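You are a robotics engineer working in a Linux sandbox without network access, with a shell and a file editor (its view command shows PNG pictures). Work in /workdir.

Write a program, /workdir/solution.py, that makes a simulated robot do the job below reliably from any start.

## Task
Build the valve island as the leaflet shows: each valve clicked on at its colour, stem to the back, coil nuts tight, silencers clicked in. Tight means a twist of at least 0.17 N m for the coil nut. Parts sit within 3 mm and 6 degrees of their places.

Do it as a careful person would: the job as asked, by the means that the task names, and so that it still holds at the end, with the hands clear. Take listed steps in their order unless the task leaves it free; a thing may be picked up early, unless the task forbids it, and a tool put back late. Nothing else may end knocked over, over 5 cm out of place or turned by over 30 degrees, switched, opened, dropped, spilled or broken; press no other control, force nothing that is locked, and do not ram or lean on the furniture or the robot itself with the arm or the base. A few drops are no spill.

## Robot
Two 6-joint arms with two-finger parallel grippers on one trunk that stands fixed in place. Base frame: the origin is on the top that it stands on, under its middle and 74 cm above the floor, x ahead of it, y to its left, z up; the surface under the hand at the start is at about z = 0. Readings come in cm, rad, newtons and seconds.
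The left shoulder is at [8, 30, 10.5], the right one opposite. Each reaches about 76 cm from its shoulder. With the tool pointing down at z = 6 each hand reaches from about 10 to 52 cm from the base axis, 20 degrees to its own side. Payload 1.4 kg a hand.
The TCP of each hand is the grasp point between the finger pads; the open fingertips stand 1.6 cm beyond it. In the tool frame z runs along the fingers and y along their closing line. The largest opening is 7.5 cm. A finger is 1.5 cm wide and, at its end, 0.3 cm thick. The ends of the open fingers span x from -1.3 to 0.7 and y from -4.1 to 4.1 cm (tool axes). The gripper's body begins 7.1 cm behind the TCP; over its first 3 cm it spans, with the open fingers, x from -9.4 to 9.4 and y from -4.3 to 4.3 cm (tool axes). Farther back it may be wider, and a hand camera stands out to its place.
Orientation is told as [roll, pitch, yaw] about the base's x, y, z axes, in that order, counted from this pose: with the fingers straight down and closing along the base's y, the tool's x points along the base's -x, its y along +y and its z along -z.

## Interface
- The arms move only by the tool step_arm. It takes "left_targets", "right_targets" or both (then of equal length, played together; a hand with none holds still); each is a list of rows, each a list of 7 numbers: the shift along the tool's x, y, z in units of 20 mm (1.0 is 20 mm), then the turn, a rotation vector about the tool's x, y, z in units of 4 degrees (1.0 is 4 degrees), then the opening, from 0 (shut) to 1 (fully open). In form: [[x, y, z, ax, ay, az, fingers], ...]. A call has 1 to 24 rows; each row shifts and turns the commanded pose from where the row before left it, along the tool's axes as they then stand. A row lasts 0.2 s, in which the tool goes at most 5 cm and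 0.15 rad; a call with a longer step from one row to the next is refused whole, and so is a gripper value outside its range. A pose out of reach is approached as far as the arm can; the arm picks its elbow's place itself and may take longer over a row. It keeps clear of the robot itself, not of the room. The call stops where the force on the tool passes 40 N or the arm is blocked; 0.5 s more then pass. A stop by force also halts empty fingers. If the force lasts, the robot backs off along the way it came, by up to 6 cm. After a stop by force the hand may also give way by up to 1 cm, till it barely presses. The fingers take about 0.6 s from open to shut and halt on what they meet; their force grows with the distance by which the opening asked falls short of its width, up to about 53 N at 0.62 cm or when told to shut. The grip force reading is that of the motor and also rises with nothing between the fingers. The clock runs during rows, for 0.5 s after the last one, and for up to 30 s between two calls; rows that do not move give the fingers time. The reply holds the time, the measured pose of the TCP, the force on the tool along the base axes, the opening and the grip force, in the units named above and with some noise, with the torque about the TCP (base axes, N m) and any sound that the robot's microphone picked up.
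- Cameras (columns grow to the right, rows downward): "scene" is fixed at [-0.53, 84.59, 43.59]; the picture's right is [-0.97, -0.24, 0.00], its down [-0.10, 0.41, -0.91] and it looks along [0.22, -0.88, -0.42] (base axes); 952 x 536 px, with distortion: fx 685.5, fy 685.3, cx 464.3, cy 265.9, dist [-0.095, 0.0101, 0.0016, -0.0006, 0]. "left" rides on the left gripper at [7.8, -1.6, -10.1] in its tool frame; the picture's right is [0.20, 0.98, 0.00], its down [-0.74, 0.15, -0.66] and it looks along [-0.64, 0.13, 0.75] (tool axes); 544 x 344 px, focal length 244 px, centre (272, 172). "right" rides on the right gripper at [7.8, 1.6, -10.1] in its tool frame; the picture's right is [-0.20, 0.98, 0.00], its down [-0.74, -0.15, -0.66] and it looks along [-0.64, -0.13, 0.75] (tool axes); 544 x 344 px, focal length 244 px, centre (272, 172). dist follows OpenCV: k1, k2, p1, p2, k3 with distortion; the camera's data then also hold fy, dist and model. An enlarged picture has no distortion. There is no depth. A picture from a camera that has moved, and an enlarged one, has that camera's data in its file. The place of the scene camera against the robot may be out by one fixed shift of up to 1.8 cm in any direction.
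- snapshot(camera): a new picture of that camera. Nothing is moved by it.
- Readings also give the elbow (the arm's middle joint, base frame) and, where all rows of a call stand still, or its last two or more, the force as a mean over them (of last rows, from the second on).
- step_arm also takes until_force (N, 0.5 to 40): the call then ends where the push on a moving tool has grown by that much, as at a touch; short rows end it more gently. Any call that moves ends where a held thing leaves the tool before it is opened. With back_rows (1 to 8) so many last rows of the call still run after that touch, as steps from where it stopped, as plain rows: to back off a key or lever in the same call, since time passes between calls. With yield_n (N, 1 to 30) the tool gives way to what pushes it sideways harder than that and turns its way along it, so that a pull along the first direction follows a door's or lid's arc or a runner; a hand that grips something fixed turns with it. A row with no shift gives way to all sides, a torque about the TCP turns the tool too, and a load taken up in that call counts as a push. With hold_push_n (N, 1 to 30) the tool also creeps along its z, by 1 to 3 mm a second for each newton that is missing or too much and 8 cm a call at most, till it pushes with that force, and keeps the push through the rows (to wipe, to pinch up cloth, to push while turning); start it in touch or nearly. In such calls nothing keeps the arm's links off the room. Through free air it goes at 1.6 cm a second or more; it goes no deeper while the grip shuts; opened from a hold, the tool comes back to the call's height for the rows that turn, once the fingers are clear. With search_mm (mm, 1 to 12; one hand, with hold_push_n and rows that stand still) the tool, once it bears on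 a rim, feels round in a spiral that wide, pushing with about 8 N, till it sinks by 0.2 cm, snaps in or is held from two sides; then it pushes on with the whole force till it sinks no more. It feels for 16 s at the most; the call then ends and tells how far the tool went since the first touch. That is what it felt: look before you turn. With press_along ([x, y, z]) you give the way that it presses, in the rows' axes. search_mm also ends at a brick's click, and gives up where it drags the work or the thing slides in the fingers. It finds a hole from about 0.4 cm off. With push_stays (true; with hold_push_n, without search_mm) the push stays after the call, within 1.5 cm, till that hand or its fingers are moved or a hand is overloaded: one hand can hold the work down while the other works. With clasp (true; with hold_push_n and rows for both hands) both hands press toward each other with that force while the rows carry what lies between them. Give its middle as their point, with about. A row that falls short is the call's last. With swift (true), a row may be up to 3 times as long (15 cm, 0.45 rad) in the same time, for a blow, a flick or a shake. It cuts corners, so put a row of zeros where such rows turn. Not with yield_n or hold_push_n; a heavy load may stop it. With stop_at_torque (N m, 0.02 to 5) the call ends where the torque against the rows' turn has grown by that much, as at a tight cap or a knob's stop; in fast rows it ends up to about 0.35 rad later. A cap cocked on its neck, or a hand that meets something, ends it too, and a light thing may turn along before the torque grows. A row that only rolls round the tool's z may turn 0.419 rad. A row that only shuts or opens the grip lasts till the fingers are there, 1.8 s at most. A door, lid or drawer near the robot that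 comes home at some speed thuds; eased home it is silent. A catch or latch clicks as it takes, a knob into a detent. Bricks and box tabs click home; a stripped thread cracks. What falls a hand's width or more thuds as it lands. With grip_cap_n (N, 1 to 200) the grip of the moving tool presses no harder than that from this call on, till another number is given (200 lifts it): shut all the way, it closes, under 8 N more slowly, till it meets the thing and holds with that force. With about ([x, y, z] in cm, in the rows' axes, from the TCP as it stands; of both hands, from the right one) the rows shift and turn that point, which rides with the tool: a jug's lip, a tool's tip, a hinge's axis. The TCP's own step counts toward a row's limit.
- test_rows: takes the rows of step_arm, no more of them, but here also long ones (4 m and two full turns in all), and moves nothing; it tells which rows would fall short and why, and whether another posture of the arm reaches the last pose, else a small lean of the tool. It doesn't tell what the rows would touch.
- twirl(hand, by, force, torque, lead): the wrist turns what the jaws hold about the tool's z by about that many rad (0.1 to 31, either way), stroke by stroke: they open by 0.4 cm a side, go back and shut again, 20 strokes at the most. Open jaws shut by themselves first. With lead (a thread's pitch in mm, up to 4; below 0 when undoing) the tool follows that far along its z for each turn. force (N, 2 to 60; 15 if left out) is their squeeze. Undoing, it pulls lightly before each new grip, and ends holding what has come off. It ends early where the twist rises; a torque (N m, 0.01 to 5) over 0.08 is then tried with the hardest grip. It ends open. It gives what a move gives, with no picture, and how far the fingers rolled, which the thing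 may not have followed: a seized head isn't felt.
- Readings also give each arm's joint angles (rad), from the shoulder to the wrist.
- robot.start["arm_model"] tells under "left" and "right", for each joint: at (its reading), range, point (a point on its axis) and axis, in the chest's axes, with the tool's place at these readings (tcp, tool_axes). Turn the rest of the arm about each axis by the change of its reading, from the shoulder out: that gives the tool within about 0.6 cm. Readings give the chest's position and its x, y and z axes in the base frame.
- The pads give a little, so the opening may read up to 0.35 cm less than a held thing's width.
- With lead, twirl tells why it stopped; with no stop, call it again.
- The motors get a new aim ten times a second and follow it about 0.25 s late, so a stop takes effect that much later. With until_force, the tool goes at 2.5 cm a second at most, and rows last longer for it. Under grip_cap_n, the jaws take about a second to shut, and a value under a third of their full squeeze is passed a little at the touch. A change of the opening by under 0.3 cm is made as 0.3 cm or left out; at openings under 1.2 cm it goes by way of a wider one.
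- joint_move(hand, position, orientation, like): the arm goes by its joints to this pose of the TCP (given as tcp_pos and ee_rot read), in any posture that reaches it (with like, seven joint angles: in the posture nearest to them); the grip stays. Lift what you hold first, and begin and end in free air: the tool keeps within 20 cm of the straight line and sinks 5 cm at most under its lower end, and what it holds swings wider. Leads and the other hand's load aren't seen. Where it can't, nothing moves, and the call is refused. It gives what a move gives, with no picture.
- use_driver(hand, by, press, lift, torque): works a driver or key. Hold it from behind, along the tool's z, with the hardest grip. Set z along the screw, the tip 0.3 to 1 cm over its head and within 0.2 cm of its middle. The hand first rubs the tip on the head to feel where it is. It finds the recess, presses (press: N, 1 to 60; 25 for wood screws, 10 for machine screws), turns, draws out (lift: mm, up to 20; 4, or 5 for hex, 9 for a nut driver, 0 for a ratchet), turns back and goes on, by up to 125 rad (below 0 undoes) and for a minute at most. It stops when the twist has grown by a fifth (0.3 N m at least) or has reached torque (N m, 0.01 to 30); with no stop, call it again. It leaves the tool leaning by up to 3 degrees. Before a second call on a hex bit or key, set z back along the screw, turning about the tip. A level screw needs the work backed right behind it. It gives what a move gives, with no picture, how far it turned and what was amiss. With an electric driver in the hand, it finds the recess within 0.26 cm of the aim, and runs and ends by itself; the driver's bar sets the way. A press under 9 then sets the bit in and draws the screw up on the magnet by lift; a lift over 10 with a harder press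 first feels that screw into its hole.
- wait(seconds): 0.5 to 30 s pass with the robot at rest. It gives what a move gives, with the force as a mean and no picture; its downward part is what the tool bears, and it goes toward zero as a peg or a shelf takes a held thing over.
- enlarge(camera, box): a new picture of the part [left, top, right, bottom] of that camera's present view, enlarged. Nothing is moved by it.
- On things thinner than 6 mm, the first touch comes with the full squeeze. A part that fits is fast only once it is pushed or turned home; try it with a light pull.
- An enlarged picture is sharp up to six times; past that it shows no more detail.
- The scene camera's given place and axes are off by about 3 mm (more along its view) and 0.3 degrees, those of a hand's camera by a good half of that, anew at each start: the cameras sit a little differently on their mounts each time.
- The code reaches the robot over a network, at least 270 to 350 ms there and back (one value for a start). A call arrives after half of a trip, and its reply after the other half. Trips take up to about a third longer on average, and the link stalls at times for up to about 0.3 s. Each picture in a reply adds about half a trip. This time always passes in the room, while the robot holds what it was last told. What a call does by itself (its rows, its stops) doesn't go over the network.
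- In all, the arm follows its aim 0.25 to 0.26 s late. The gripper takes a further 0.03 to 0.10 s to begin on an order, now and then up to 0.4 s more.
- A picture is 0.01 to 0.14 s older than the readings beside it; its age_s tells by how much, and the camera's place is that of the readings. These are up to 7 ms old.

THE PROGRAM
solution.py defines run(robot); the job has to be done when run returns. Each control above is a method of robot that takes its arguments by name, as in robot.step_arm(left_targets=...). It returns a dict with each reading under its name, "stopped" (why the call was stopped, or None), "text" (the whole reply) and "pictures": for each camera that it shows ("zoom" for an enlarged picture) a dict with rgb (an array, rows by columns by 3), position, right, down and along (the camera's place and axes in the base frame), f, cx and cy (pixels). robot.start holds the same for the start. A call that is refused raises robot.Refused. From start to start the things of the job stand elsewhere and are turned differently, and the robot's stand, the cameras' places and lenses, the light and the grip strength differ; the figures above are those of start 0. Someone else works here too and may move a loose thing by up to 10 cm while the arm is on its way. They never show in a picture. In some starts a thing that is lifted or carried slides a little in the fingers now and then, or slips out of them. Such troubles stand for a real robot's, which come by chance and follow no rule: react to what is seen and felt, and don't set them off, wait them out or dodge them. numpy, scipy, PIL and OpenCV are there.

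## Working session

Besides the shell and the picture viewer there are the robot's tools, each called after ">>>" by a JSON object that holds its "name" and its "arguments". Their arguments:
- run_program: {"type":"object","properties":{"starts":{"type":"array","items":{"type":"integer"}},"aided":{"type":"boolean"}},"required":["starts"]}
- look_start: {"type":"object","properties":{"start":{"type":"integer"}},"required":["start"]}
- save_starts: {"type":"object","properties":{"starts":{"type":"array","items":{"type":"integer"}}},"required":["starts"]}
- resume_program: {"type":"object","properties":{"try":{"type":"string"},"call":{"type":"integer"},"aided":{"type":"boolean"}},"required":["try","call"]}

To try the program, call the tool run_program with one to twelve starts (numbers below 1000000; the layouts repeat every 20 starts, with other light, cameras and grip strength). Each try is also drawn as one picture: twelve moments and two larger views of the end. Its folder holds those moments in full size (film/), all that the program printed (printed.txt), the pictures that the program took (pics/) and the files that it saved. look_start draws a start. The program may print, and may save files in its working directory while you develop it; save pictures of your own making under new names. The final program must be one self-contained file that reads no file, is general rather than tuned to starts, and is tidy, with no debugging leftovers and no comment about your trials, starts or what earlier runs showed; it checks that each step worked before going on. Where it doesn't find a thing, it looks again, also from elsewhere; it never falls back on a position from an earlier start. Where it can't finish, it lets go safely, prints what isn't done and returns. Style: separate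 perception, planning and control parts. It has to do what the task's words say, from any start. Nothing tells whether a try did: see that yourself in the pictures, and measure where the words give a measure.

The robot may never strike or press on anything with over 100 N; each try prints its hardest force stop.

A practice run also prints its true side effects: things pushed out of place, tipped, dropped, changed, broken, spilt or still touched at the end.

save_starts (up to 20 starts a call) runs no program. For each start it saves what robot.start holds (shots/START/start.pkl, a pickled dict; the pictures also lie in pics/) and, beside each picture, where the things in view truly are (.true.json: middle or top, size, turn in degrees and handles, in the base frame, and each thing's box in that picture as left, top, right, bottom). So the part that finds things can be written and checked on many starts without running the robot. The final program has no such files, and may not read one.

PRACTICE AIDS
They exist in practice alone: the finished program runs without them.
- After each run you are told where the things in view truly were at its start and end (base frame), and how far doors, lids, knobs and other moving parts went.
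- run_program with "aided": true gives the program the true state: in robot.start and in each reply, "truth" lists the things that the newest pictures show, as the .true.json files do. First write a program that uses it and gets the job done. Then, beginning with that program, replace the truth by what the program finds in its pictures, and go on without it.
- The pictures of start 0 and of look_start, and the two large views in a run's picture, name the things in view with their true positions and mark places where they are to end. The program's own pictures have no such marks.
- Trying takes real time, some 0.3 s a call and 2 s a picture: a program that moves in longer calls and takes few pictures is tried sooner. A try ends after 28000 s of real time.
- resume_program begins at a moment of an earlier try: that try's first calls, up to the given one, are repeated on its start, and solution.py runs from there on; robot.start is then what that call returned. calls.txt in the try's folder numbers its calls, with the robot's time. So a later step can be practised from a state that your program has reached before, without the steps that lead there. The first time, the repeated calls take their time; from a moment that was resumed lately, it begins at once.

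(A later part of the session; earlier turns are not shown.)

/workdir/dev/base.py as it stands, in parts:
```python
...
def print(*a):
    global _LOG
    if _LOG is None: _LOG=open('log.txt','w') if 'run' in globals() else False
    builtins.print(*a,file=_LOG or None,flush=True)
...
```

>>> {"name": "resume_program", "arguments": {"try": "020_start10", "call": 339, "aided": true}}

```text
start 10: the program ran to its end; ended at 832 s after 17 calls; force stops 0; side effects: island nut0 is still touched; picture: runs/021_start10/film.png
truly, at the start (base frame, cm): black gasket middle [43.2, 18.8, 1.6], turned -90.0 degrees; solenoid coil middle [11.4, -9.3, 1.4], turned -30.0 degrees; black gasket middle [43.2, 12.8, 1.6], turned -90.0 degrees; solenoid coil middle [30.1, -11.6, 1.4], turned 71.0 degrees; black gasket middle [43.2, 6.8, 1.6], turned -90.0 degrees; solenoid coil middle [36.2, -5.1, 1.4], turned 145.0 degrees; red valve middle [33.1, 7.1, 1.6], turned 32.0 degrees; coil nut middle [17.2, 10.6, 0.7], turned 7.0 degrees; yellow valve middle [26.0, 27.3, 3.4], turned -64.0 degrees; coil nut middle [36.5, 22.5, 0.7], turned -172.0 degrees; blue valve middle [34.2, 15.8, 3.4], turned -81.0 degrees; coil nut middle [34.6, 29.4, 0.7], turned 117.0 degrees; silencer middle [43.2, 0.8, 2.9], turned -90.0 degrees; silencer middle [37.6, -14.6, 0.9], turned -110.0 degrees; new element middle [20.7, -29.0, 1.7], turned -90.0 degrees; filter bowl middle [20.7, -42.0, 8.2], turned -90.0 degrees
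truly, at the end (base frame, cm): black gasket middle [24.2, 2.0, 2.8], turned -90.0 degrees; solenoid coil middle [25.2, 1.9, 7.4], turned -90.0 degrees; black gasket middle [24.2, 13.6, 2.8], turned -90.0 degrees; solenoid coil middle [25.2, 7.8, 7.4], turned -90.0 degrees; black gasket middle [24.2, 7.8, 2.8], turned -90.0 degrees; solenoid coil middle [25.2, 13.1, 7.5], turned -91.0 degrees; red valve middle [24.2, 13.3, 6.5], turned -90.0 degrees; coil nut middle [25.2, 12.9, 9.9], turned 16.0 degrees; yellow valve middle [24.2, 7.8, 6.4], turned -90.0 degrees; blue valve middle [24.2, 2.0, 6.4], turned -90.0 degrees; coil nut middle [34.6, 29.4, 0.7], turned 117.0 degrees; silencer middle [43.2, 0.8, 2.9], turned -90.0 degrees; silencer middle [37.6, -14.6, 0.9], turned -110.0 degrees; filter bowl middle [20.7, -42.0, 8.2], turned -90.0 degrees; bowl guard middle [20.7, -42.0, 7.7], turned -90.0 degrees; clogged element middle [20.7, -42.0, 6.9], turned -90.0 degrees
```

```bash
cd /workdir/runs/021*; grep -v '  grip q 0.[89]\|label\|at grasp\|^right\|^chest\|TEXT\|elbow' log.txt | cut -c1-400; cat printed.txt | tail -3
```

```text
[746 c344 p83]   over [ 0.07  0.08  1.28  0.05  0.4  -0.  ] TRUTH [25.2, 13.6, 11.0] yaw 124.0 tilt 2 err [ 0.17  0.2  -0.27]
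[756 c349 p83]   entered [ 0.04  0.14  0.31  0.2  -0.01  0.  ] [0.4, -0.1, 6.6]
[825 c351 p83]    STOPPED twirl the grip shut on nothing
[825 c351 p83] time_s: 825.6
left_tcp_pos: [26.37, 13.9, 12.18]
left_ee_rot: [-0.04, 0.038, -2.234]
left_ft_force: [1.3, -0.1, 1.7]
left_mean force: [1.35, -0.62, 2.31]
left_torque: [-0.01, 0.03, -0.02]
left_width: 0.0
left_grasp_force: 29.9
left_joint angles: [0.855, 0.01, 0.0, 1.834, 1.342, 1.6, -1.377]
fingers rolled: 13.875
strokes: 6
stopped: the grip shut on nothing
[825 c351 p83] [ 0.85  0.01  1.84  1.34  1.6  -1.38] [26.42 14.44 11.75] the grip shut on nothing
[825 c352 p84] TRUTH [25.2, 12.9, 9.9] yaw 16.0 tilt 6 err [ 0.09  0.9  -0.45]
[828 c353 p84]    STOPPED twirl the jaws are shut, and hold nothing
[828 c353 p84] time_s: 828.6
left_tcp_pos: [26.4, 13.94, 12.17]
left_ee_rot: [-0.04, 0.038, -2.232]
left_ft_force: [1.9, -1.5, 2.2]
left_mean force: [1.23, -0.64, 2.45]
left_torque: [-0.05, 0.06, 0.02]
left_width: 0.0
left_grasp_force: 29.3
left_joint angles: [0.853, 0.01, 0.0, 1.836, 1.342, 1.6, -1.377]
fingers rolled: 0.0
strokes: 0
stopped: the jaws are shut, and hold nothing
[828 c353 p84] [ 0.85  0.01  1.84  1.34  1.6  -1.38] [26.44 14.58 11.78] the jaws are shut, and hold nothing
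[828 c354 p85] TRUTH [25.2, 12.9, 9.9] yaw 16.0 tilt 6 err [ 0.1   0.89 -0.45]
[831 c355 p85]    STOPPED twirl the jaws are shut, and hold nothing
[831 c355 p85] time_s: 831.5
left_tcp_pos: [26.4, 13.95, 12.17]
left_ee_rot: [-0.04, 0.038, -2.232]
left_ft_force: [2.0, -1.0, 2.4]
left_mean force: [0.89, -0.9, 2.63]
left_torque: [-0.03, 0.07, -0.01]
left_width: 0.0
left_grasp_force: 29.7
left_joint angles: [0.853, 0.01, 0.0, 1.836, 1.342, 1.6, -1.377]
fingers rolled: 0.0
strokes: 0
stopped: the jaws are shut, and hold nothing
[831 c355 p85] [ 0.85  0.01  1.84  1.34  1.6  -1.38] [26.42 14.63 11.76] the jaws are shut, and hold nothing
[831 c356 p86] TRUTH [25.2, 12.9, 9.9] yaw 16.0 tilt 6 err [ 0.1   0.89 -0.45]
```

```bash
cd /workdir; ls runs/021*/film; python - <<'E'
import cv2,glob,numpy as np
F=sorted(glob.glob('/workdir/runs/021*/film/*'));ims=[cv2.imread(f) for f in F];print(ims[0].shape)
ims=[cv2.resize(i[130:400,230:570],None,fx=1.3,fy=1.3) for i in ims[-7:]]
z=cv2.imread(glob.glob('/workdir/runs/021*/f084.jpg')[0]);ims.append(cv2.resize(z,ims[0].shape[1::-1]))
cv2.imwrite('/workdir/v/a.png',np.vstack([np.hstack(ims[:4]),np.hstack(ims[4:])]))
E
```

```text
00_466s.png
01_491s.png
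02_517s.png
03_546s.png
04_579s.png
05_610s.png
06_643s.png
07_678s.png
08_717s.png
09_756s.png
10_826s.png
11_832s.png
(400, 640, 3)
```

View /workdir/v/a.png

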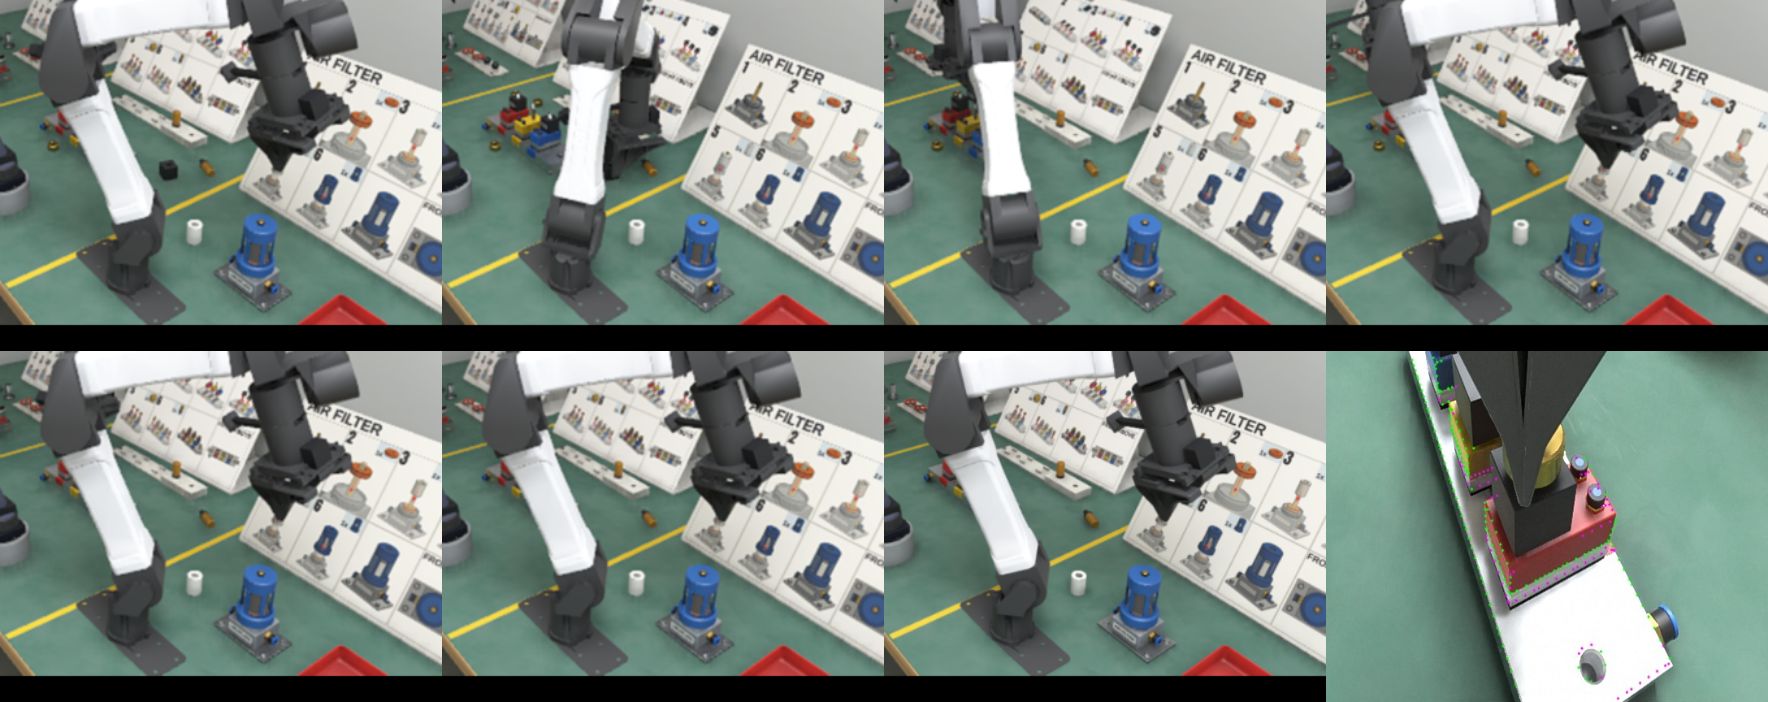

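```bash
cd /workdir; ls; ls src dev; wc -l src/*.py; cat dev/build.sh; cat dev/rb.sh; cat dev/logp.py
```

```text
__pycache__
dev
layouts.txt
pics
runs
shots
solution.py
src
start0
v
dev:
base.py
build.sh
c1.py
cache.py
d1.py
e1.py
e2.py
e3.py
e4.py
e5.py
e_settle.py
e_stair.py
e_survey.py
g1.py
k1.pkl
k1.py
k2.py
k3.py
lib.py
logp.py
m.sh
m1.py
m2.py
mont.py
p1.py
plot.py
q1.py
rb.sh
reach.py
s1.py
sub.py
t.py
t1.py
tune.py
why.py

src:
a_geometry.py
b_models.py
c_vision.py
d_detect.py
e_scene.py
f_kinematics.py
g_planning.py
h_control.py
i_skills.py
   293 src/a_geometry.py
   138 src/b_models.py
   235 src/c_vision.py
   203 src/d_detect.py
   246 src/e_scene.py
   169 src/f_kinematics.py
   322 src/g_planning.py
   180 src/h_control.py
   231 src/i_skills.py
  2017 total
#!/bin/bash
# build.sh [extra files...]: solution.py = src parts + extras (default: the job's entry point)
cd /workdir
if [ $# -eq 0 ]; then cat src/[a-z]_*.py > solution.py; else cat src/[a-y]_*.py "$@" > solution.py; fi
python -m py_compile solution.py
#!/bin/bash
# rb.sh run state extra.py : build a resuming program
cd /workdir;d=$(ls -d runs/$1*|head -1)
python - $d/state_$2.pkl <<'P' > /tmp/state.py
import sys,zlib,base64,pickle
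b=open(sys.argv[1],'rb').read();print('import zlib,base64\nSTATE_DATA=zlib.decompress(base64.b64decode(%r))'%base64.b64encode(zlib.compress(b)));print(sys.argv[1],'call',pickle.loads(b)['calls'],file=sys.stderr)
P
dev/build.sh dev/logp.py /tmp/state.py dev/$3

import builtins,pickle,time,os
np.set_printoptions(precision=2,suppress=True,linewidth=170)
_LOG=open('log.txt','w');_T0=time.time();DEV=dict(n=0,truth=[],robot=None,calls=0,time=0)
def log(*a): builtins.print('[%d c%d p%d]'%(DEV['time'],DEV['calls'],DEV['n']),*a,file=_LOG,flush=True)
DUMP=True
_init=Scene.__init__
def _spy_init(self,*a): _init(self,*a);DEV['scene']=self
Scene.__init__=_spy_init
class Spy:
    def __init__(s,r): s._r=r;s.start=r.start;s.Refused=r.Refused;DEV['robot']=s
    def __getattr__(s,n):
        f=getattr(s._r,n)
        def g(**k):
            DEV['calls']+=1;r=f(**k);DEV['time']=r.get('time_s',DEV['time'])
            if r.get('pictures'): DEV['truth']=r.get('truth') or []
            if r.get('stopped'): log('   STOPPED',n,r['stopped'])
            for l in r['text'].split('\n'):
                if n=="twirl" and not l.startswith(("left_","right_","chest","time")) or "heard" in l.lower() or 'click' in l or 'thud' in l or 'reach' in l: log('   TEXT',l[:200])
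            return r
        return g
def keep(shot,picture):
    DEV['n']+=1;shot.n=DEV['n'];shot.fits=[];shot.truth=DEV['truth'];shot.picture=picture
_NAMES={'black gasket':'gasket','solenoid coil':'coil'}
def truth_of(part,pose=None):
    c=moved(part.pose if pose is None else pose,part.kind.shape.middle)
    o=[o for o in DEV['truth'] if _NAMES.get(o['name'],o['name'])==part.kind.name]
    if not o: return ''
    o=min(o,key=lambda o:np.linalg.norm(c-o['centre']))
    return 'TRUTH %s yaw %s tilt %s err %s'%(o['centre'],o['yaw'],o['tilt'],c-o['centre'])
def show(shot,fit,name='manifold'):
    if not hasattr(shot,'n'): return
    if DUMP: pickle.dump(dict(n=shot.n,pic={**shot.picture,'rgb':cv2.imencode('.png',shot.picture['rgb'])[1]},balance=shot.view.balance,camera=shot.camera,tool=shot.tool,width=shot.width,name=name,pose=fit.pose,q=fit.quality,
        colours=DEV['scene'].colours,manifold=DEV['scene'].manifold,parts=[(p.kind.name,p.pose if p.grip is None else shot.tool@p.grip) for p in DEV['scene'].parts]),open('fits.pkl','ab'))
    view=shot.view;shot.fits.append(fit)
    im=np.clip(view.rgb*view.balance,0,255).astype(np.uint8)[:,:,::-1].copy()
    for f in shot.fits:
        e=f.edges
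        if e is None: continue
        px=view.project(moved(inverse(e.camera)@f.pose,e.points));w=e.nearest(e.linearised(f.pose)[0],1.5)[1]
        for p,k in zip(px,w): cv2.circle(im,(int((p[0]-.5)*16),int((p[1]-.5)*16)),12,(0,255,0) if k>.4 else (255,0,255),-1,cv2.LINE_AA,4)
    cv2.imwrite('f%03d.jpg'%shot.n,im[::-1,::-1],[1,90])
def save_state(w,name):
    sc=w.scene
    pickle.dump(dict(calls=DEV['calls'],n=DEV['n'],cal=w.calibration.__dict__|{'chains':{h:c.__dict__ for h,c in w.calibration.chains.items()}},colours=sc.colours,rack=sc.rack,unseen=np.packbits(sc.clutter.unseen),balance=w.balance,
        parts=[p.__dict__|{'kind':p.kind.name} for p in sc.parts],arms={h:{k:v for k,v in a.__dict__.items() if k in('opening','in_step','aim','q','width')}|{'fr':a.friction.__dict__} for h,a in w.arms.items()},
        lens={h:{k:v for k,v in w.lenses[h].items()} for h in HANDS}),open('state_%s.pkl'%name,'wb'))
    log('STATE',name)
def load_state(w,data):
    c=pickle.loads(data);sc=w.scene
    for h,d in c['cal'].pop('chains').items(): w.calibration.chains[h].__dict__.update(d)
    w.calibration.__dict__.update(c['cal']);sc.colours=c['colours'];sc.manifold_shape=manifold_shape(sc.colours);sc.rack=c['rack']
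    sc.clutter.unseen=np.unpackbits(c['unseen'])[:sc.clutter.unseen.size].reshape(sc.clutter.unseen.shape)>0;w.balance=c['balance'];w.lenses=c['lens']
    K={k.name:k for k in NEEDED}
    for d in c['parts']:
        p=Part(None,None,0);m=d.pop('mounted',False);p.__dict__.update(d);p.seat=min(STATIONS,key=lambda y:abs(y-(inverse(sc.manifold)@p.pose)[1,3])) if m else p.seat;p.kind=K[d['kind']];sc.parts.append(p)
        if p.grip is not None: w.held=p
    for h,d in c['arms'].items(): w.arms[h].friction.__dict__.update(d.pop('fr'));w.arms[h].__dict__.update(d)
    DEV['calls']=c['calls'];DEV['n']=c['n']
def resumed(robot,path):
    import copy
    data=STATE_DATA
    w=Worker.__new__(Worker);w.robot=robot=Spy(robot);cal=w.calibration=Calibration.__new__(Calibration);cal.chains={h:Chain.__new__(Chain) for h in HANDS}
    w.scene=Scene(cal);w.random=np.random.default_rng(0);w.held=None;w.arms={}
    for h in HANDS:
        a=w.arms[h]=Arm.__new__(Arm);a.robot=robot;a.hand=h;a.calibration=cal;a.chain=cal.chains[h];a.friction=Friction();a.clicked=False;a.trim=np.eye(4);a.reply=robot.start
    load_state(w,data);return w
def err(w,arm,seat):
    P=arm.pose@w.held.grip;T=nearest_tool(w.held.kind,seat,w.held.grip,arm.pose)@w.held.grip
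    return to_step(inverse(T)@P)*(1,1,1,57,57,57)*([1]*6 if T[0,0]>0 else [-1,-1,1,-1,-1,1])
```

```bash
cd /workdir; cat src/a_geometry.py src/b_models.py
```

```text
"""Builds the valve island: gaskets, valves, coils, coil nuts and silencers, in the leaflet's order.

The file has these parts: geometry, models of the things, perception, the arms' kinematics,
planning, control and the job itself. Lengths are in cm, angles in rad; a pose is a 4 x 4 matrix.
"""
import collections
import functools
import itertools
import math

import cv2
import numpy as np
from scipy import ndimage
from scipy.spatial import ConvexHull

# ======================================================================================
# Geometry
# ======================================================================================

X, Y, Z = np.eye(3)
CROSS = np.vstack([np.eye(3), -np.eye(3)])
DEG = math.pi / 180


def unit(v):
    return v / (np.linalg.norm(v) + 1e-12)


def wrap(angle):
    return (angle + math.pi) % (2 * math.pi) - math.pi


def rotation(vector):
    return cv2.Rodrigues(np.array(vector, float))[0]


def rotvec(R):
    axis = np.array([R[2, 1] - R[1, 2], R[0, 2] - R[2, 0], R[1, 0] - R[0, 1]]) / 2
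    sine, cosine = np.linalg.norm(axis), (R[0, 0] + R[1, 1] + R[2, 2] - 1) / 2
    if cosine < -0.999:
        return cv2.Rodrigues(np.ascontiguousarray(R))[0].ravel()
    return axis * (math.atan2(sine, cosine) / sine if sine > 1e-9 else 1.0)


def aligning(a, b):
    """The least rotation that takes direction a to direction b."""
    axis = np.cross(a, b)
    return rotation(unit(axis) * math.atan2(np.linalg.norm(axis), a @ b))


def angle_between(a, b):
    return math.atan2(np.linalg.norm(np.cross(a, b)), a @ b)


def frame(p=(0, 0, 0), R=None):
    T = np.eye(4)
    T[:3, 3] = p
    if R is not None:
        T[:3, :3] = R
    return T


def turned(vector):
    return frame(R=rotation(vector))


def shifted(T, shift):
    return frame(T[:3, 3] + shift, T[:3, :3])


def inverse(T):
    return frame(-T[:3, :3].T @ T[:3, 3], T[:3, :3].T)


def moved(T, points):
    return np.asarray(points) @ T[:3, :3].T + T[:3, 3]


def from_step(step):
    """A pose from three shifts and a rotation vector."""
    return frame(step[:3], rotation(step[3:]))


def to_step(T):
    return np.r_[T[:3, 3], rotvec(T[:3, :3])]


def between(A, B, share):
    turn = rotvec(A[:3, :3].T @ B[:3, :3])
    return frame(A[:3, 3] + share * (B[:3, 3] - A[:3, 3]), A[:3, :3] @ rotation(share * turn))


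def separation(A, B):
    """Distance and angle between two poses."""
    step = to_step(inverse(A) @ B)
    return np.linalg.norm(step[:3]), np.linalg.norm(step[3:])


def skew(v):
    return np.array([[0, -v[2], v[1]], [v[2], 0, -v[0]], [-v[1], v[0], 0]])


def adjoint(T):
    """Carries a small step from the frame T to its parent frame."""
    R = T[:3, :3]
    return np.block([[R, skew(T[:3, 3]) @ R], [np.zeros((3, 3)), R]])


def spread(shift, turn):
    """A covariance of small steps from its standard deviations."""
    return np.diag(np.r_[np.broadcast_to(shift, 3), np.broadcast_to(turn, 3)] ** 2.0)


class Solid:
    """A convex solid: what lies behind all its planes and, with a radius, within it of its axis."""

    def __init__(self, material, planes, corners, lines=(), axis=None, rims=(), weight=1.0):
        self.material, self.weight = material, weight
        self.planes = np.array(planes, float)
        self.corners = np.array(corners, float)
        self.lines, self.axis, self.rims = lines, axis, rims
        self.middle = (self.corners.min(0) + self.corners.max(0)) / 2
        self.reach = np.linalg.norm(self.corners - self.middle, axis=1).max()
        self.side_material = material

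    def placed(self, T):
        """The same solid at a pose."""
        normals = self.planes[:, :3] @ T[:3, :3].T
        axis = self.axis and (moved(T, self.axis[0]), T[:3, :3] @ self.axis[1], self.axis[2])
        solid = Solid(self.material, np.c_[normals, self.planes[:, 3] + normals @ T[:3, 3]], moved(T, self.corners),
                      [moved(T, line) for line in self.lines], axis, self.rims, self.weight)
        solid.side_material = self.side_material
        return solid

    def hit(self, origin, rays):
        """Depth and face at which the rays enter; the depth is infinite for a miss."""
        slope = rays @ self.planes[:, :3].T
        slope[np.abs(slope) < 1e-9] = 1e-9
        depth = (self.planes[:, 3] - self.planes[:, :3] @ origin) / slope
        enter = np.where(slope < 0, depth, -np.inf)
        near, face = enter.max(1), enter.argmax(1)
        far = np.where(slope > 0, depth, np.inf).min(1)
        if self.axis is not None:
            foot, along, radius = self.axis
            offset = origin - foot
            offset = offset - (offset @ along) * along
            across = rays - np.outer(rays @ along, along)
            a, b = (across ** 2).sum(1) + 1e-12, across @ offset
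            root = b * b - a * (offset @ offset - radius ** 2)
            half = np.sqrt(np.maximum(root, 0))
            side = np.where(root > 0, (-b - half) / a, np.inf)
            face = np.where(side > near, len(self.planes), face)
            near, far = np.maximum(near, side), np.minimum(far, (-b + half) / a)
        return np.where((near < far) & (near > 0), near, np.inf), face

    def face(self, number, R):
        """What a face looks like when the solid is turned by R: metal mirrors the mat unless it faces up."""
        if number == len(self.planes):
            return self.side_material
        if self.material == "metal":
            return "deck" if R[2] @ self.planes[number, :3] > 0.5 else "mirror"
        return self.material

    def distance(self, points):
        """Distance of points from the solid, below zero inside it."""
        beyond = points @ self.planes[:, :3].T - self.planes[:, 3]
        if self.axis is not None:
            foot, along, radius = self.axis
            offset = points - foot
            beyond = np.c_[beyond, np.linalg.norm(offset - np.outer(offset @ along, along), axis=1) - radius]
        if beyond.shape[1] not in (3, 6):
            return beyond.max(1)
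        return np.linalg.norm(np.maximum(beyond, 0), axis=1) + np.minimum(beyond.max(1), 0)

    def outline(self, eye, spacing):
        """Points on the edges that an eye may see, with their tangents."""
        points, tangents, lines = [np.zeros((0, 3))], [np.zeros((0, 3))], list(self.lines)
        if self.axis is not None:
            foot, along, radius = self.axis
            toward = eye - foot - ((eye - foot) @ along) * along
            u = unit(toward)
            v = np.cross(along, u)
            count = max(12, int(2 * math.pi * radius / spacing))
            angle = (np.arange(count)[:, None] + 0.5) * 2 * math.pi / count
            for height in self.rims:
                points.append(foot + height * along + radius * (np.cos(angle) * u + np.sin(angle) * v))
                tangents.append(np.cos(angle) * v - np.sin(angle) * u)
            length = self.planes[0, 3] + self.planes[1, 3]
            cosine = radius / (np.linalg.norm(toward) + 1e-9)
            if length > 0.2 and cosine < 1:
                for sign in (1, -1):
                    side = foot + radius * (cosine * u + sign * math.sqrt(1 - cosine ** 2) * v)
                    lines.append((side, side + length * along))
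        for a, b in lines:
            count = max(1, int(np.linalg.norm(b - a) / spacing))
            points.append(a + (np.arange(count)[:, None] + 0.5) / count * (b - a))
            tangents.append(np.tile(unit(b - a), (count, 1)))
        return np.vstack(points), np.vstack(tangents)

    def skin(self, spacing):
        """Points spread over the solid's surface."""
        hull = ConvexHull(self.corners, qhull_options="QJ")
        points = []
        for a, b, c in self.corners[hull.simplices]:
            n = int(max(np.linalg.norm(b - a), np.linalg.norm(c - a), np.linalg.norm(c - b)) / spacing * 2) + 1
            points += [a + (b - a) * i / n + (c - a) * j / n for i in range(n + 1) for j in range(n + 1 - i)]
        points = np.vstack([self.corners[::1 if self.axis is None else 2], points])
        return points[np.sort(np.unique(np.round(points / spacing), axis=0, return_index=True)[1])]


def box(material, x, y, z, bevel=0.0, weight=1.0):
    """A box from its extents; a bevel draws its edges in."""
    low, high = np.array([x, y, z], float).T
    planes = [np.r_[s * a, s * (high if s > 0 else low) @ a] for a in (Z, X, Y) for s in (1, -1)]
    corners = np.array(list(itertools.product(x, y, z)), float)
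    inner = corners - 0.4 * bevel * np.sign(corners - (low + high) / 2)
    lines = [(inner[i], inner[j]) for i, j in itertools.combinations(range(8), 2)
             if (i ^ j) in (1, 2, 4) and np.linalg.norm(inner[i] - inner[j]) > 0.05]
    flat = int(np.argmin(high - low))
    if (high - low)[flat] < 0.05:
        lines = [(a, b) for a, b in lines if a[flat] > (low + high)[flat] / 2]
    return Solid(material, planes, corners, lines, weight=weight)


def cylinder(material, foot, radius, length, along=Z, rims=(0, 1), weight=1.0, side=None):
    foot, along = np.array(foot, float), np.array(along, float)
    u = unit(np.cross(along, (0.3, 0.5, 0.8)))
    ring = [radius * (math.cos(a) * u + math.sin(a) * np.cross(along, u)) for a in np.arange(16) * math.pi / 8]
    planes = [np.r_[along, along @ foot + length], np.r_[-along, -along @ foot]]
    corners = np.vstack([foot + ring, foot + length * along + ring])
    solid = Solid(material, planes, corners, axis=(foot, along, radius),
                  rims=[length * r for r in rims], weight=weight)
    solid.side_material = side or material
    return solid


def disc(material, middle, radius, along=Z, weight=1.0):
    """A round mark or the mouth of a hole on a face."""
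    return cylinder(material, middle, radius, 0.004, along, rims=(1,), weight=weight)


def polytope(material, corners, lines=()):
    corners = np.array(corners, float)
    planes = np.unique(np.round(ConvexHull(corners).equations, 5), axis=0) * (1, 1, 1, -1)
    return Solid(material, planes, corners, [(corners[i], corners[j]) for i, j in lines])


class Shape:
    """A rigid thing made of solids; marks show in pictures but take up no room."""

    def __init__(self, solids, marks=()):
        self.solids, self.marks = list(solids), list(marks)
        self.visible = self.solids + self.marks
        self.corners = np.vstack([s.corners for s in self.solids])
        self.low, self.high = self.corners.min(0), self.corners.max(0)
        self.middle = (self.low + self.high) / 2
        self.reach = np.linalg.norm(self.corners - self.middle, axis=1).max()

    def skin(self):
        return np.vstack([self.corners[::2]] + [s.skin(1.0) for s in self.solids])

    def distance(self, points):
        return np.min([s.distance(points) for s in self.solids], axis=0)

    def joined(self, other, T):
        """This shape with another fixed to it at a pose."""
        return Shape(self.solids + [s.placed(T) for s in other.solids], self.marks + [s.placed(T) for s in other.marks])


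def cast(bodies, origin, rays):
    """What unit rays meet first among (shape, pose) bodies: depth, body, solid and face numbers."""
    depth = np.full(len(rays), np.inf)
    what = np.full((len(rays), 3), -1)
    for b, (shape, pose) in enumerate(bodies):
        start, local = moved(inverse(pose), origin), rays @ pose[:3, :3]
        for s, solid in enumerate(shape.visible):
            offset = solid.middle - start
            close = np.flatnonzero(offset @ offset - (local @ offset) ** 2 < solid.reach ** 2)
            if len(close):
                found, face = solid.hit(start, local[close])
                nearer = found < depth[close]
                index = close[nearer]
                depth[index], what[index, 0], what[index, 1], what[index, 2] = found[nearer], b, s, face[nearer]
    return depth, what


def materials(bodies, what):
    """The material of each face that cast has met."""
    _, first, index = np.unique((what + 1) @ (65536, 256, 1), return_index=True, return_inverse=True)
    names = ["none" if body < 0 else bodies[body][0].visible[solid].face(face, bodies[body][1][:3, :3])
             for body, solid, face in what[first]]
    return np.array(names, str)[index]


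# ======================================================================================
# Models of the things. Each has its origin at the middle of its foot, z up and x to the back.
# ======================================================================================

COLOURS = ("red", "yellow", "blue")
STATIONS = (5.8, 0.0, -5.8)
PORTS = (10.85, -10.85)
DECK = 2.6
PIN_PITCH, PIN_HEIGHT = 2.1, 1.2
GASKET_HEIGHT = 0.4
VALVE_HEIGHT, STEM_X, STEM_TOP = 3.0, 1.0, 6.7
VALVE_TOP = DECK + GASKET_HEIGHT + VALVE_HEIGHT
COIL_HEIGHT, NUT_HEIGHT = 2.8, 1.3
SPIGOT, SILENCER_HEIGHT = 1.4, 5.0
POSTS, POST_TOP = (6.0, 0.0, -6.0), 1.4
SOCKETS, SOCKET_FLOOR = (-12.0, -17.0), 0.4
LEAFLET_SLOPE = 1.9
FINGER_TIP = 1.6


def manifold_shape(colours):
    solids = [box("metal", (-3.6, 3.6), (-12.4, 12.4), (0, DECK)),
              box("metal", (-1.6, 1.6), (-14.4, 14.4), (0, 0.4), weight=0),
              cylinder("any", (-3.6, PORTS[0], 1.5), 0.8, 2.0, -X, weight=0)]
    solids += [cylinder("steel", (0, y, 0.4), 0.6, 0.6, weight=0) for y in (13.5, -13.5)]
    marks = [disc("any", (0, y, DECK), 0.65) for y in PORTS]
    for y, colour in zip(STATIONS, colours):
        solids += [cylinder("steel", (x, y, DECK), 0.25, PIN_HEIGHT, weight=0) for x in (-PIN_PITCH, PIN_PITCH)]
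        marks += [disc("any", (x, y, DECK), 0.3) for x in (-1, 0, 1)]
        marks += [box(colour, (-3.61, -3.0), (y - 1.5, y + 1.5), (1.1, DECK + 0.01))]
    return Shape(solids, marks)


def valve_shape(colour):
    solids = [box(colour, (-2.8, 2.8), (-1.6, 1.6), (1.0, VALVE_HEIGHT), bevel=0.05),
              box("metal", (-2.8, 2.8), (-1.6, 1.6), (0, 1.0), bevel=0.05),
              cylinder("steel", (STEM_X, 0, VALVE_HEIGHT), 0.45, 2.7, rims=()),
              cylinder("steel", (STEM_X, 0, STEM_TOP - 1), 0.4, 1, rims=(0.97,))]
    for y in (0.8, -0.8):
        solids += [cylinder("any", (-2.0, y, VALVE_HEIGHT), 0.48, 0.35, weight=0),
                   cylinder("any", (-2.0, y, VALVE_HEIGHT + 0.35), 0.42, 0.43, side="black", rims=(1,))]
    return Shape(solids)


def finger_shape(sign):
    """A finger in the tool's frame, with its pad at y = 0."""
    tip = [(x, sign * y, z) for x, y, z in (
        (0.6, 0, 1.6), (0.6, 0.25, 1.6), (-0.7, 0, 1.6), (-0.7, 0.25, 1.6),
        (0.65, 0, -0.7), (0.65, 0.75, -0.7), (-2.7, 0, -0.7), (-2.7, 0.75, -0.7))]
    blade = tip[4:] + [(x, sign * y, z) for x, y, z in (
        (0.7, 0.3, -6.0), (0.7, 2.3, -6.0), (-5.6, 0.3, -4.0), (-5.6, 1.7, -4.0), (-6, 0.3, -6.0), (-6, 2.3, -6.0))]
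    root = [(x, sign * y, z) for y in (0.3, 2.3) for x, z in (
        (0.7, -6.0), (0.7, -7.2), (-5.6, -4.0), (-9.4, -5.6), (-9.4, -7.2))]
    return Shape([polytope("finger", corners) for corners in (tip, blade, root)])


TABLE = Shape([box("mat", (-30, 90), (-120, 120), (-5, 0), weight=0)])
TRUNK = Shape([cylinder("any", (0, 0, 0), 4.8, 6), cylinder("any", (0, 0, 6), 3.5, 60)])
RACK = Shape([box("white", (-2.4, 2.4), (-9.5, 9.5), (0, 0.6)), box("white", (-2.4, 2.4), (-19.5, -9.5), (0, 1.8))]
             + [box("white", (-1.8, 1.8), (y - 0.8, y + 0.8), (0.6, POST_TOP), weight=0) for y in POSTS],
             [disc("any", (0, y, 1.8), 0.6) for y in SOCKETS])
FINGERS = {sign: finger_shape(sign) for sign in (1, -1)}
PALM = Shape([box("finger", (-9.4, 0.8), (-4.3, 4.3), (-9.4, -6.4)),
              box("finger", (-9.3, -7.0), (-2.0, 2.0), (-11.4, -9.4)),
              cylinder("finger", (-4.4, 0, -21), 3.0, 11.6)])


def hand_bodies(tool, width):
    return [(PALM, tool)] + [(FINGERS[s], tool @ frame(Y * s * width / 2)) for s in (1, -1)]


def spins(count):
    return np.array([turned(Z * 2 * math.pi * k / count) for k in range(count)])


# Where a part belongs on the manifold: x and z, how far above that it first meets its guides, from how far above
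# it is let go, the most that the tool may lean, and the push in N that takes it home.
Seat = collections.namedtuple("Seat", "x z entry drop tilt push")


class Kind:
    """A sort of part.

    ways: the turns after which it can rest, each with the yaw after which it looks the same again
    usual: how many of these ways occur unless it has fallen
    alike: the turns about its own z that change nothing
    pinches: where it can be gripped: point, closing axis, width, how far the fingertips may pass the point,
        and how far they may be off to a side
    stored: its height above the table where the rack holds it
    """

    def __init__(self, name, colour, shape, ways, usual, alike, pinches, seat, stored=None):
        self.name, self.colour, self.shape, self.usual, self.stored = name, colour, shape, usual, stored
        self.alike, self.pinches, self.seat = spins(alike), pinches, seat
        self.round = alike > 4
        self.body = shape.solids[0].middle
        self.rests = [(self._resting(turn), period) for turn, period in ways]

    def seated(self, y, above=0.0):
        """Its pose on the manifold at a station or port."""
        return frame((self.seat.x, y, self.seat.z + above))

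    def _resting(self, turn):
        R = rotation(turn)
        return frame(np.r_[-(R @ self.body)[:2], -(self.shape.corners @ R.T)[:, 2].min()], R)


FULL, HALF, QUARTER, UPRIGHT = 2 * math.pi, math.pi, math.pi / 2, np.zeros(3)
GASKET = Kind("gasket", "black",
              Shape([box("black", (-2.8, 2.8), (-1.5, 1.5), (0, GASKET_HEIGHT))],
                    [disc("any", (x, 0, GASKET_HEIGHT), 0.3, weight=0.3) for x in (-PIN_PITCH, -1, 0, 1, PIN_PITCH)]),
              [(UPRIGHT, HALF)], 1, 2, [((0, 0, 0.2), Y, 3.0, (0.1, 0.4), 0)],
              Seat(0, DECK, PIN_HEIGHT, 0.55, 0.45, 0), stored=POST_TOP)
VALVES = {colour: Kind(colour + " valve", colour, valve_shape(colour),
                       [(UPRIGHT, FULL), (X * QUARTER, FULL), (-X * QUARTER, FULL), (Y * QUARTER, FULL), (-Y * QUARTER, FULL)],
                       3, 1, [((0, 0, 1.6), Y, 3.2, (0.6, 1.1), 0), ((0, 0, 1.5), X, 5.6, (0.2, 0.6, 1.1), 0.7)],
                       Seat(0, DECK + GASKET_HEIGHT, PIN_HEIGHT - GASKET_HEIGHT, 0, 0.3, 33))
          for colour in COLOURS}
COIL = Kind("coil", "black",
            Shape([box("black", (-1.4, 1.4), (-1.4, 1.4), (0, COIL_HEIGHT))],
                  [disc("hole", (0, 0, COIL_HEIGHT), 0.56, weight=0.4), disc("hole", (0, 0, 0), 0.56, -Z, weight=0.4)]),
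            [(UPRIGHT, QUARTER), (X * QUARTER, HALF)], 1, 1,
            [((0, 0, 1.4), axis, 2.8, (0.3, 0.9), 0.6) for axis in (X, Y)],
            Seat(STEM_X, VALVE_TOP, STEM_TOP - VALVE_HEIGHT, 0, 0.3, 0))
NUT = Kind("coil nut", "brass",
           Shape([cylinder("polished brass", (0, 0, 0), 1.2, NUT_HEIGHT, side="knurl")],
                 [disc("hole", (0, 0, NUT_HEIGHT), 0.45)]),
           [(UPRIGHT, 0), (X * QUARTER, HALF)], 1, 24, [((0, 0, 0.65), Y, 2.4, (0.1, 0.35), 0)],
           Seat(STEM_X, VALVE_TOP + COIL_HEIGHT, STEM_TOP - VALVE_HEIGHT - COIL_HEIGHT, 0, 0.1, 0))
SILENCER = Kind("silencer", "orange",
                Shape([cylinder("orange", (0, 0, SPIGOT + 0.5), 0.9, SILENCER_HEIGHT - SPIGOT - 0.5),
                       cylinder("black", (0, 0, SPIGOT), 0.95, 0.5), cylinder("black", (0, 0, 0), 0.5, SPIGOT)]),
                [(UPRIGHT, 0), (Y * QUARTER, FULL), (Y * HALF, 0)], 2, 36,
                [((0, 0, 3.5), Y, 1.8, (0.5, 1.1), 0), ((0, 0, 2.5), Z, 5.0, (0.2, 0.6), 0.4)],
                Seat(0, DECK - SPIGOT, SPIGOT, 0, 0.95, 33), stored=SOCKET_FLOOR)
NEEDED = {GASKET: 3, **{kind: 1 for kind in VALVES.values()}, COIL: 3, NUT: 3, SILENCER: 2}
```

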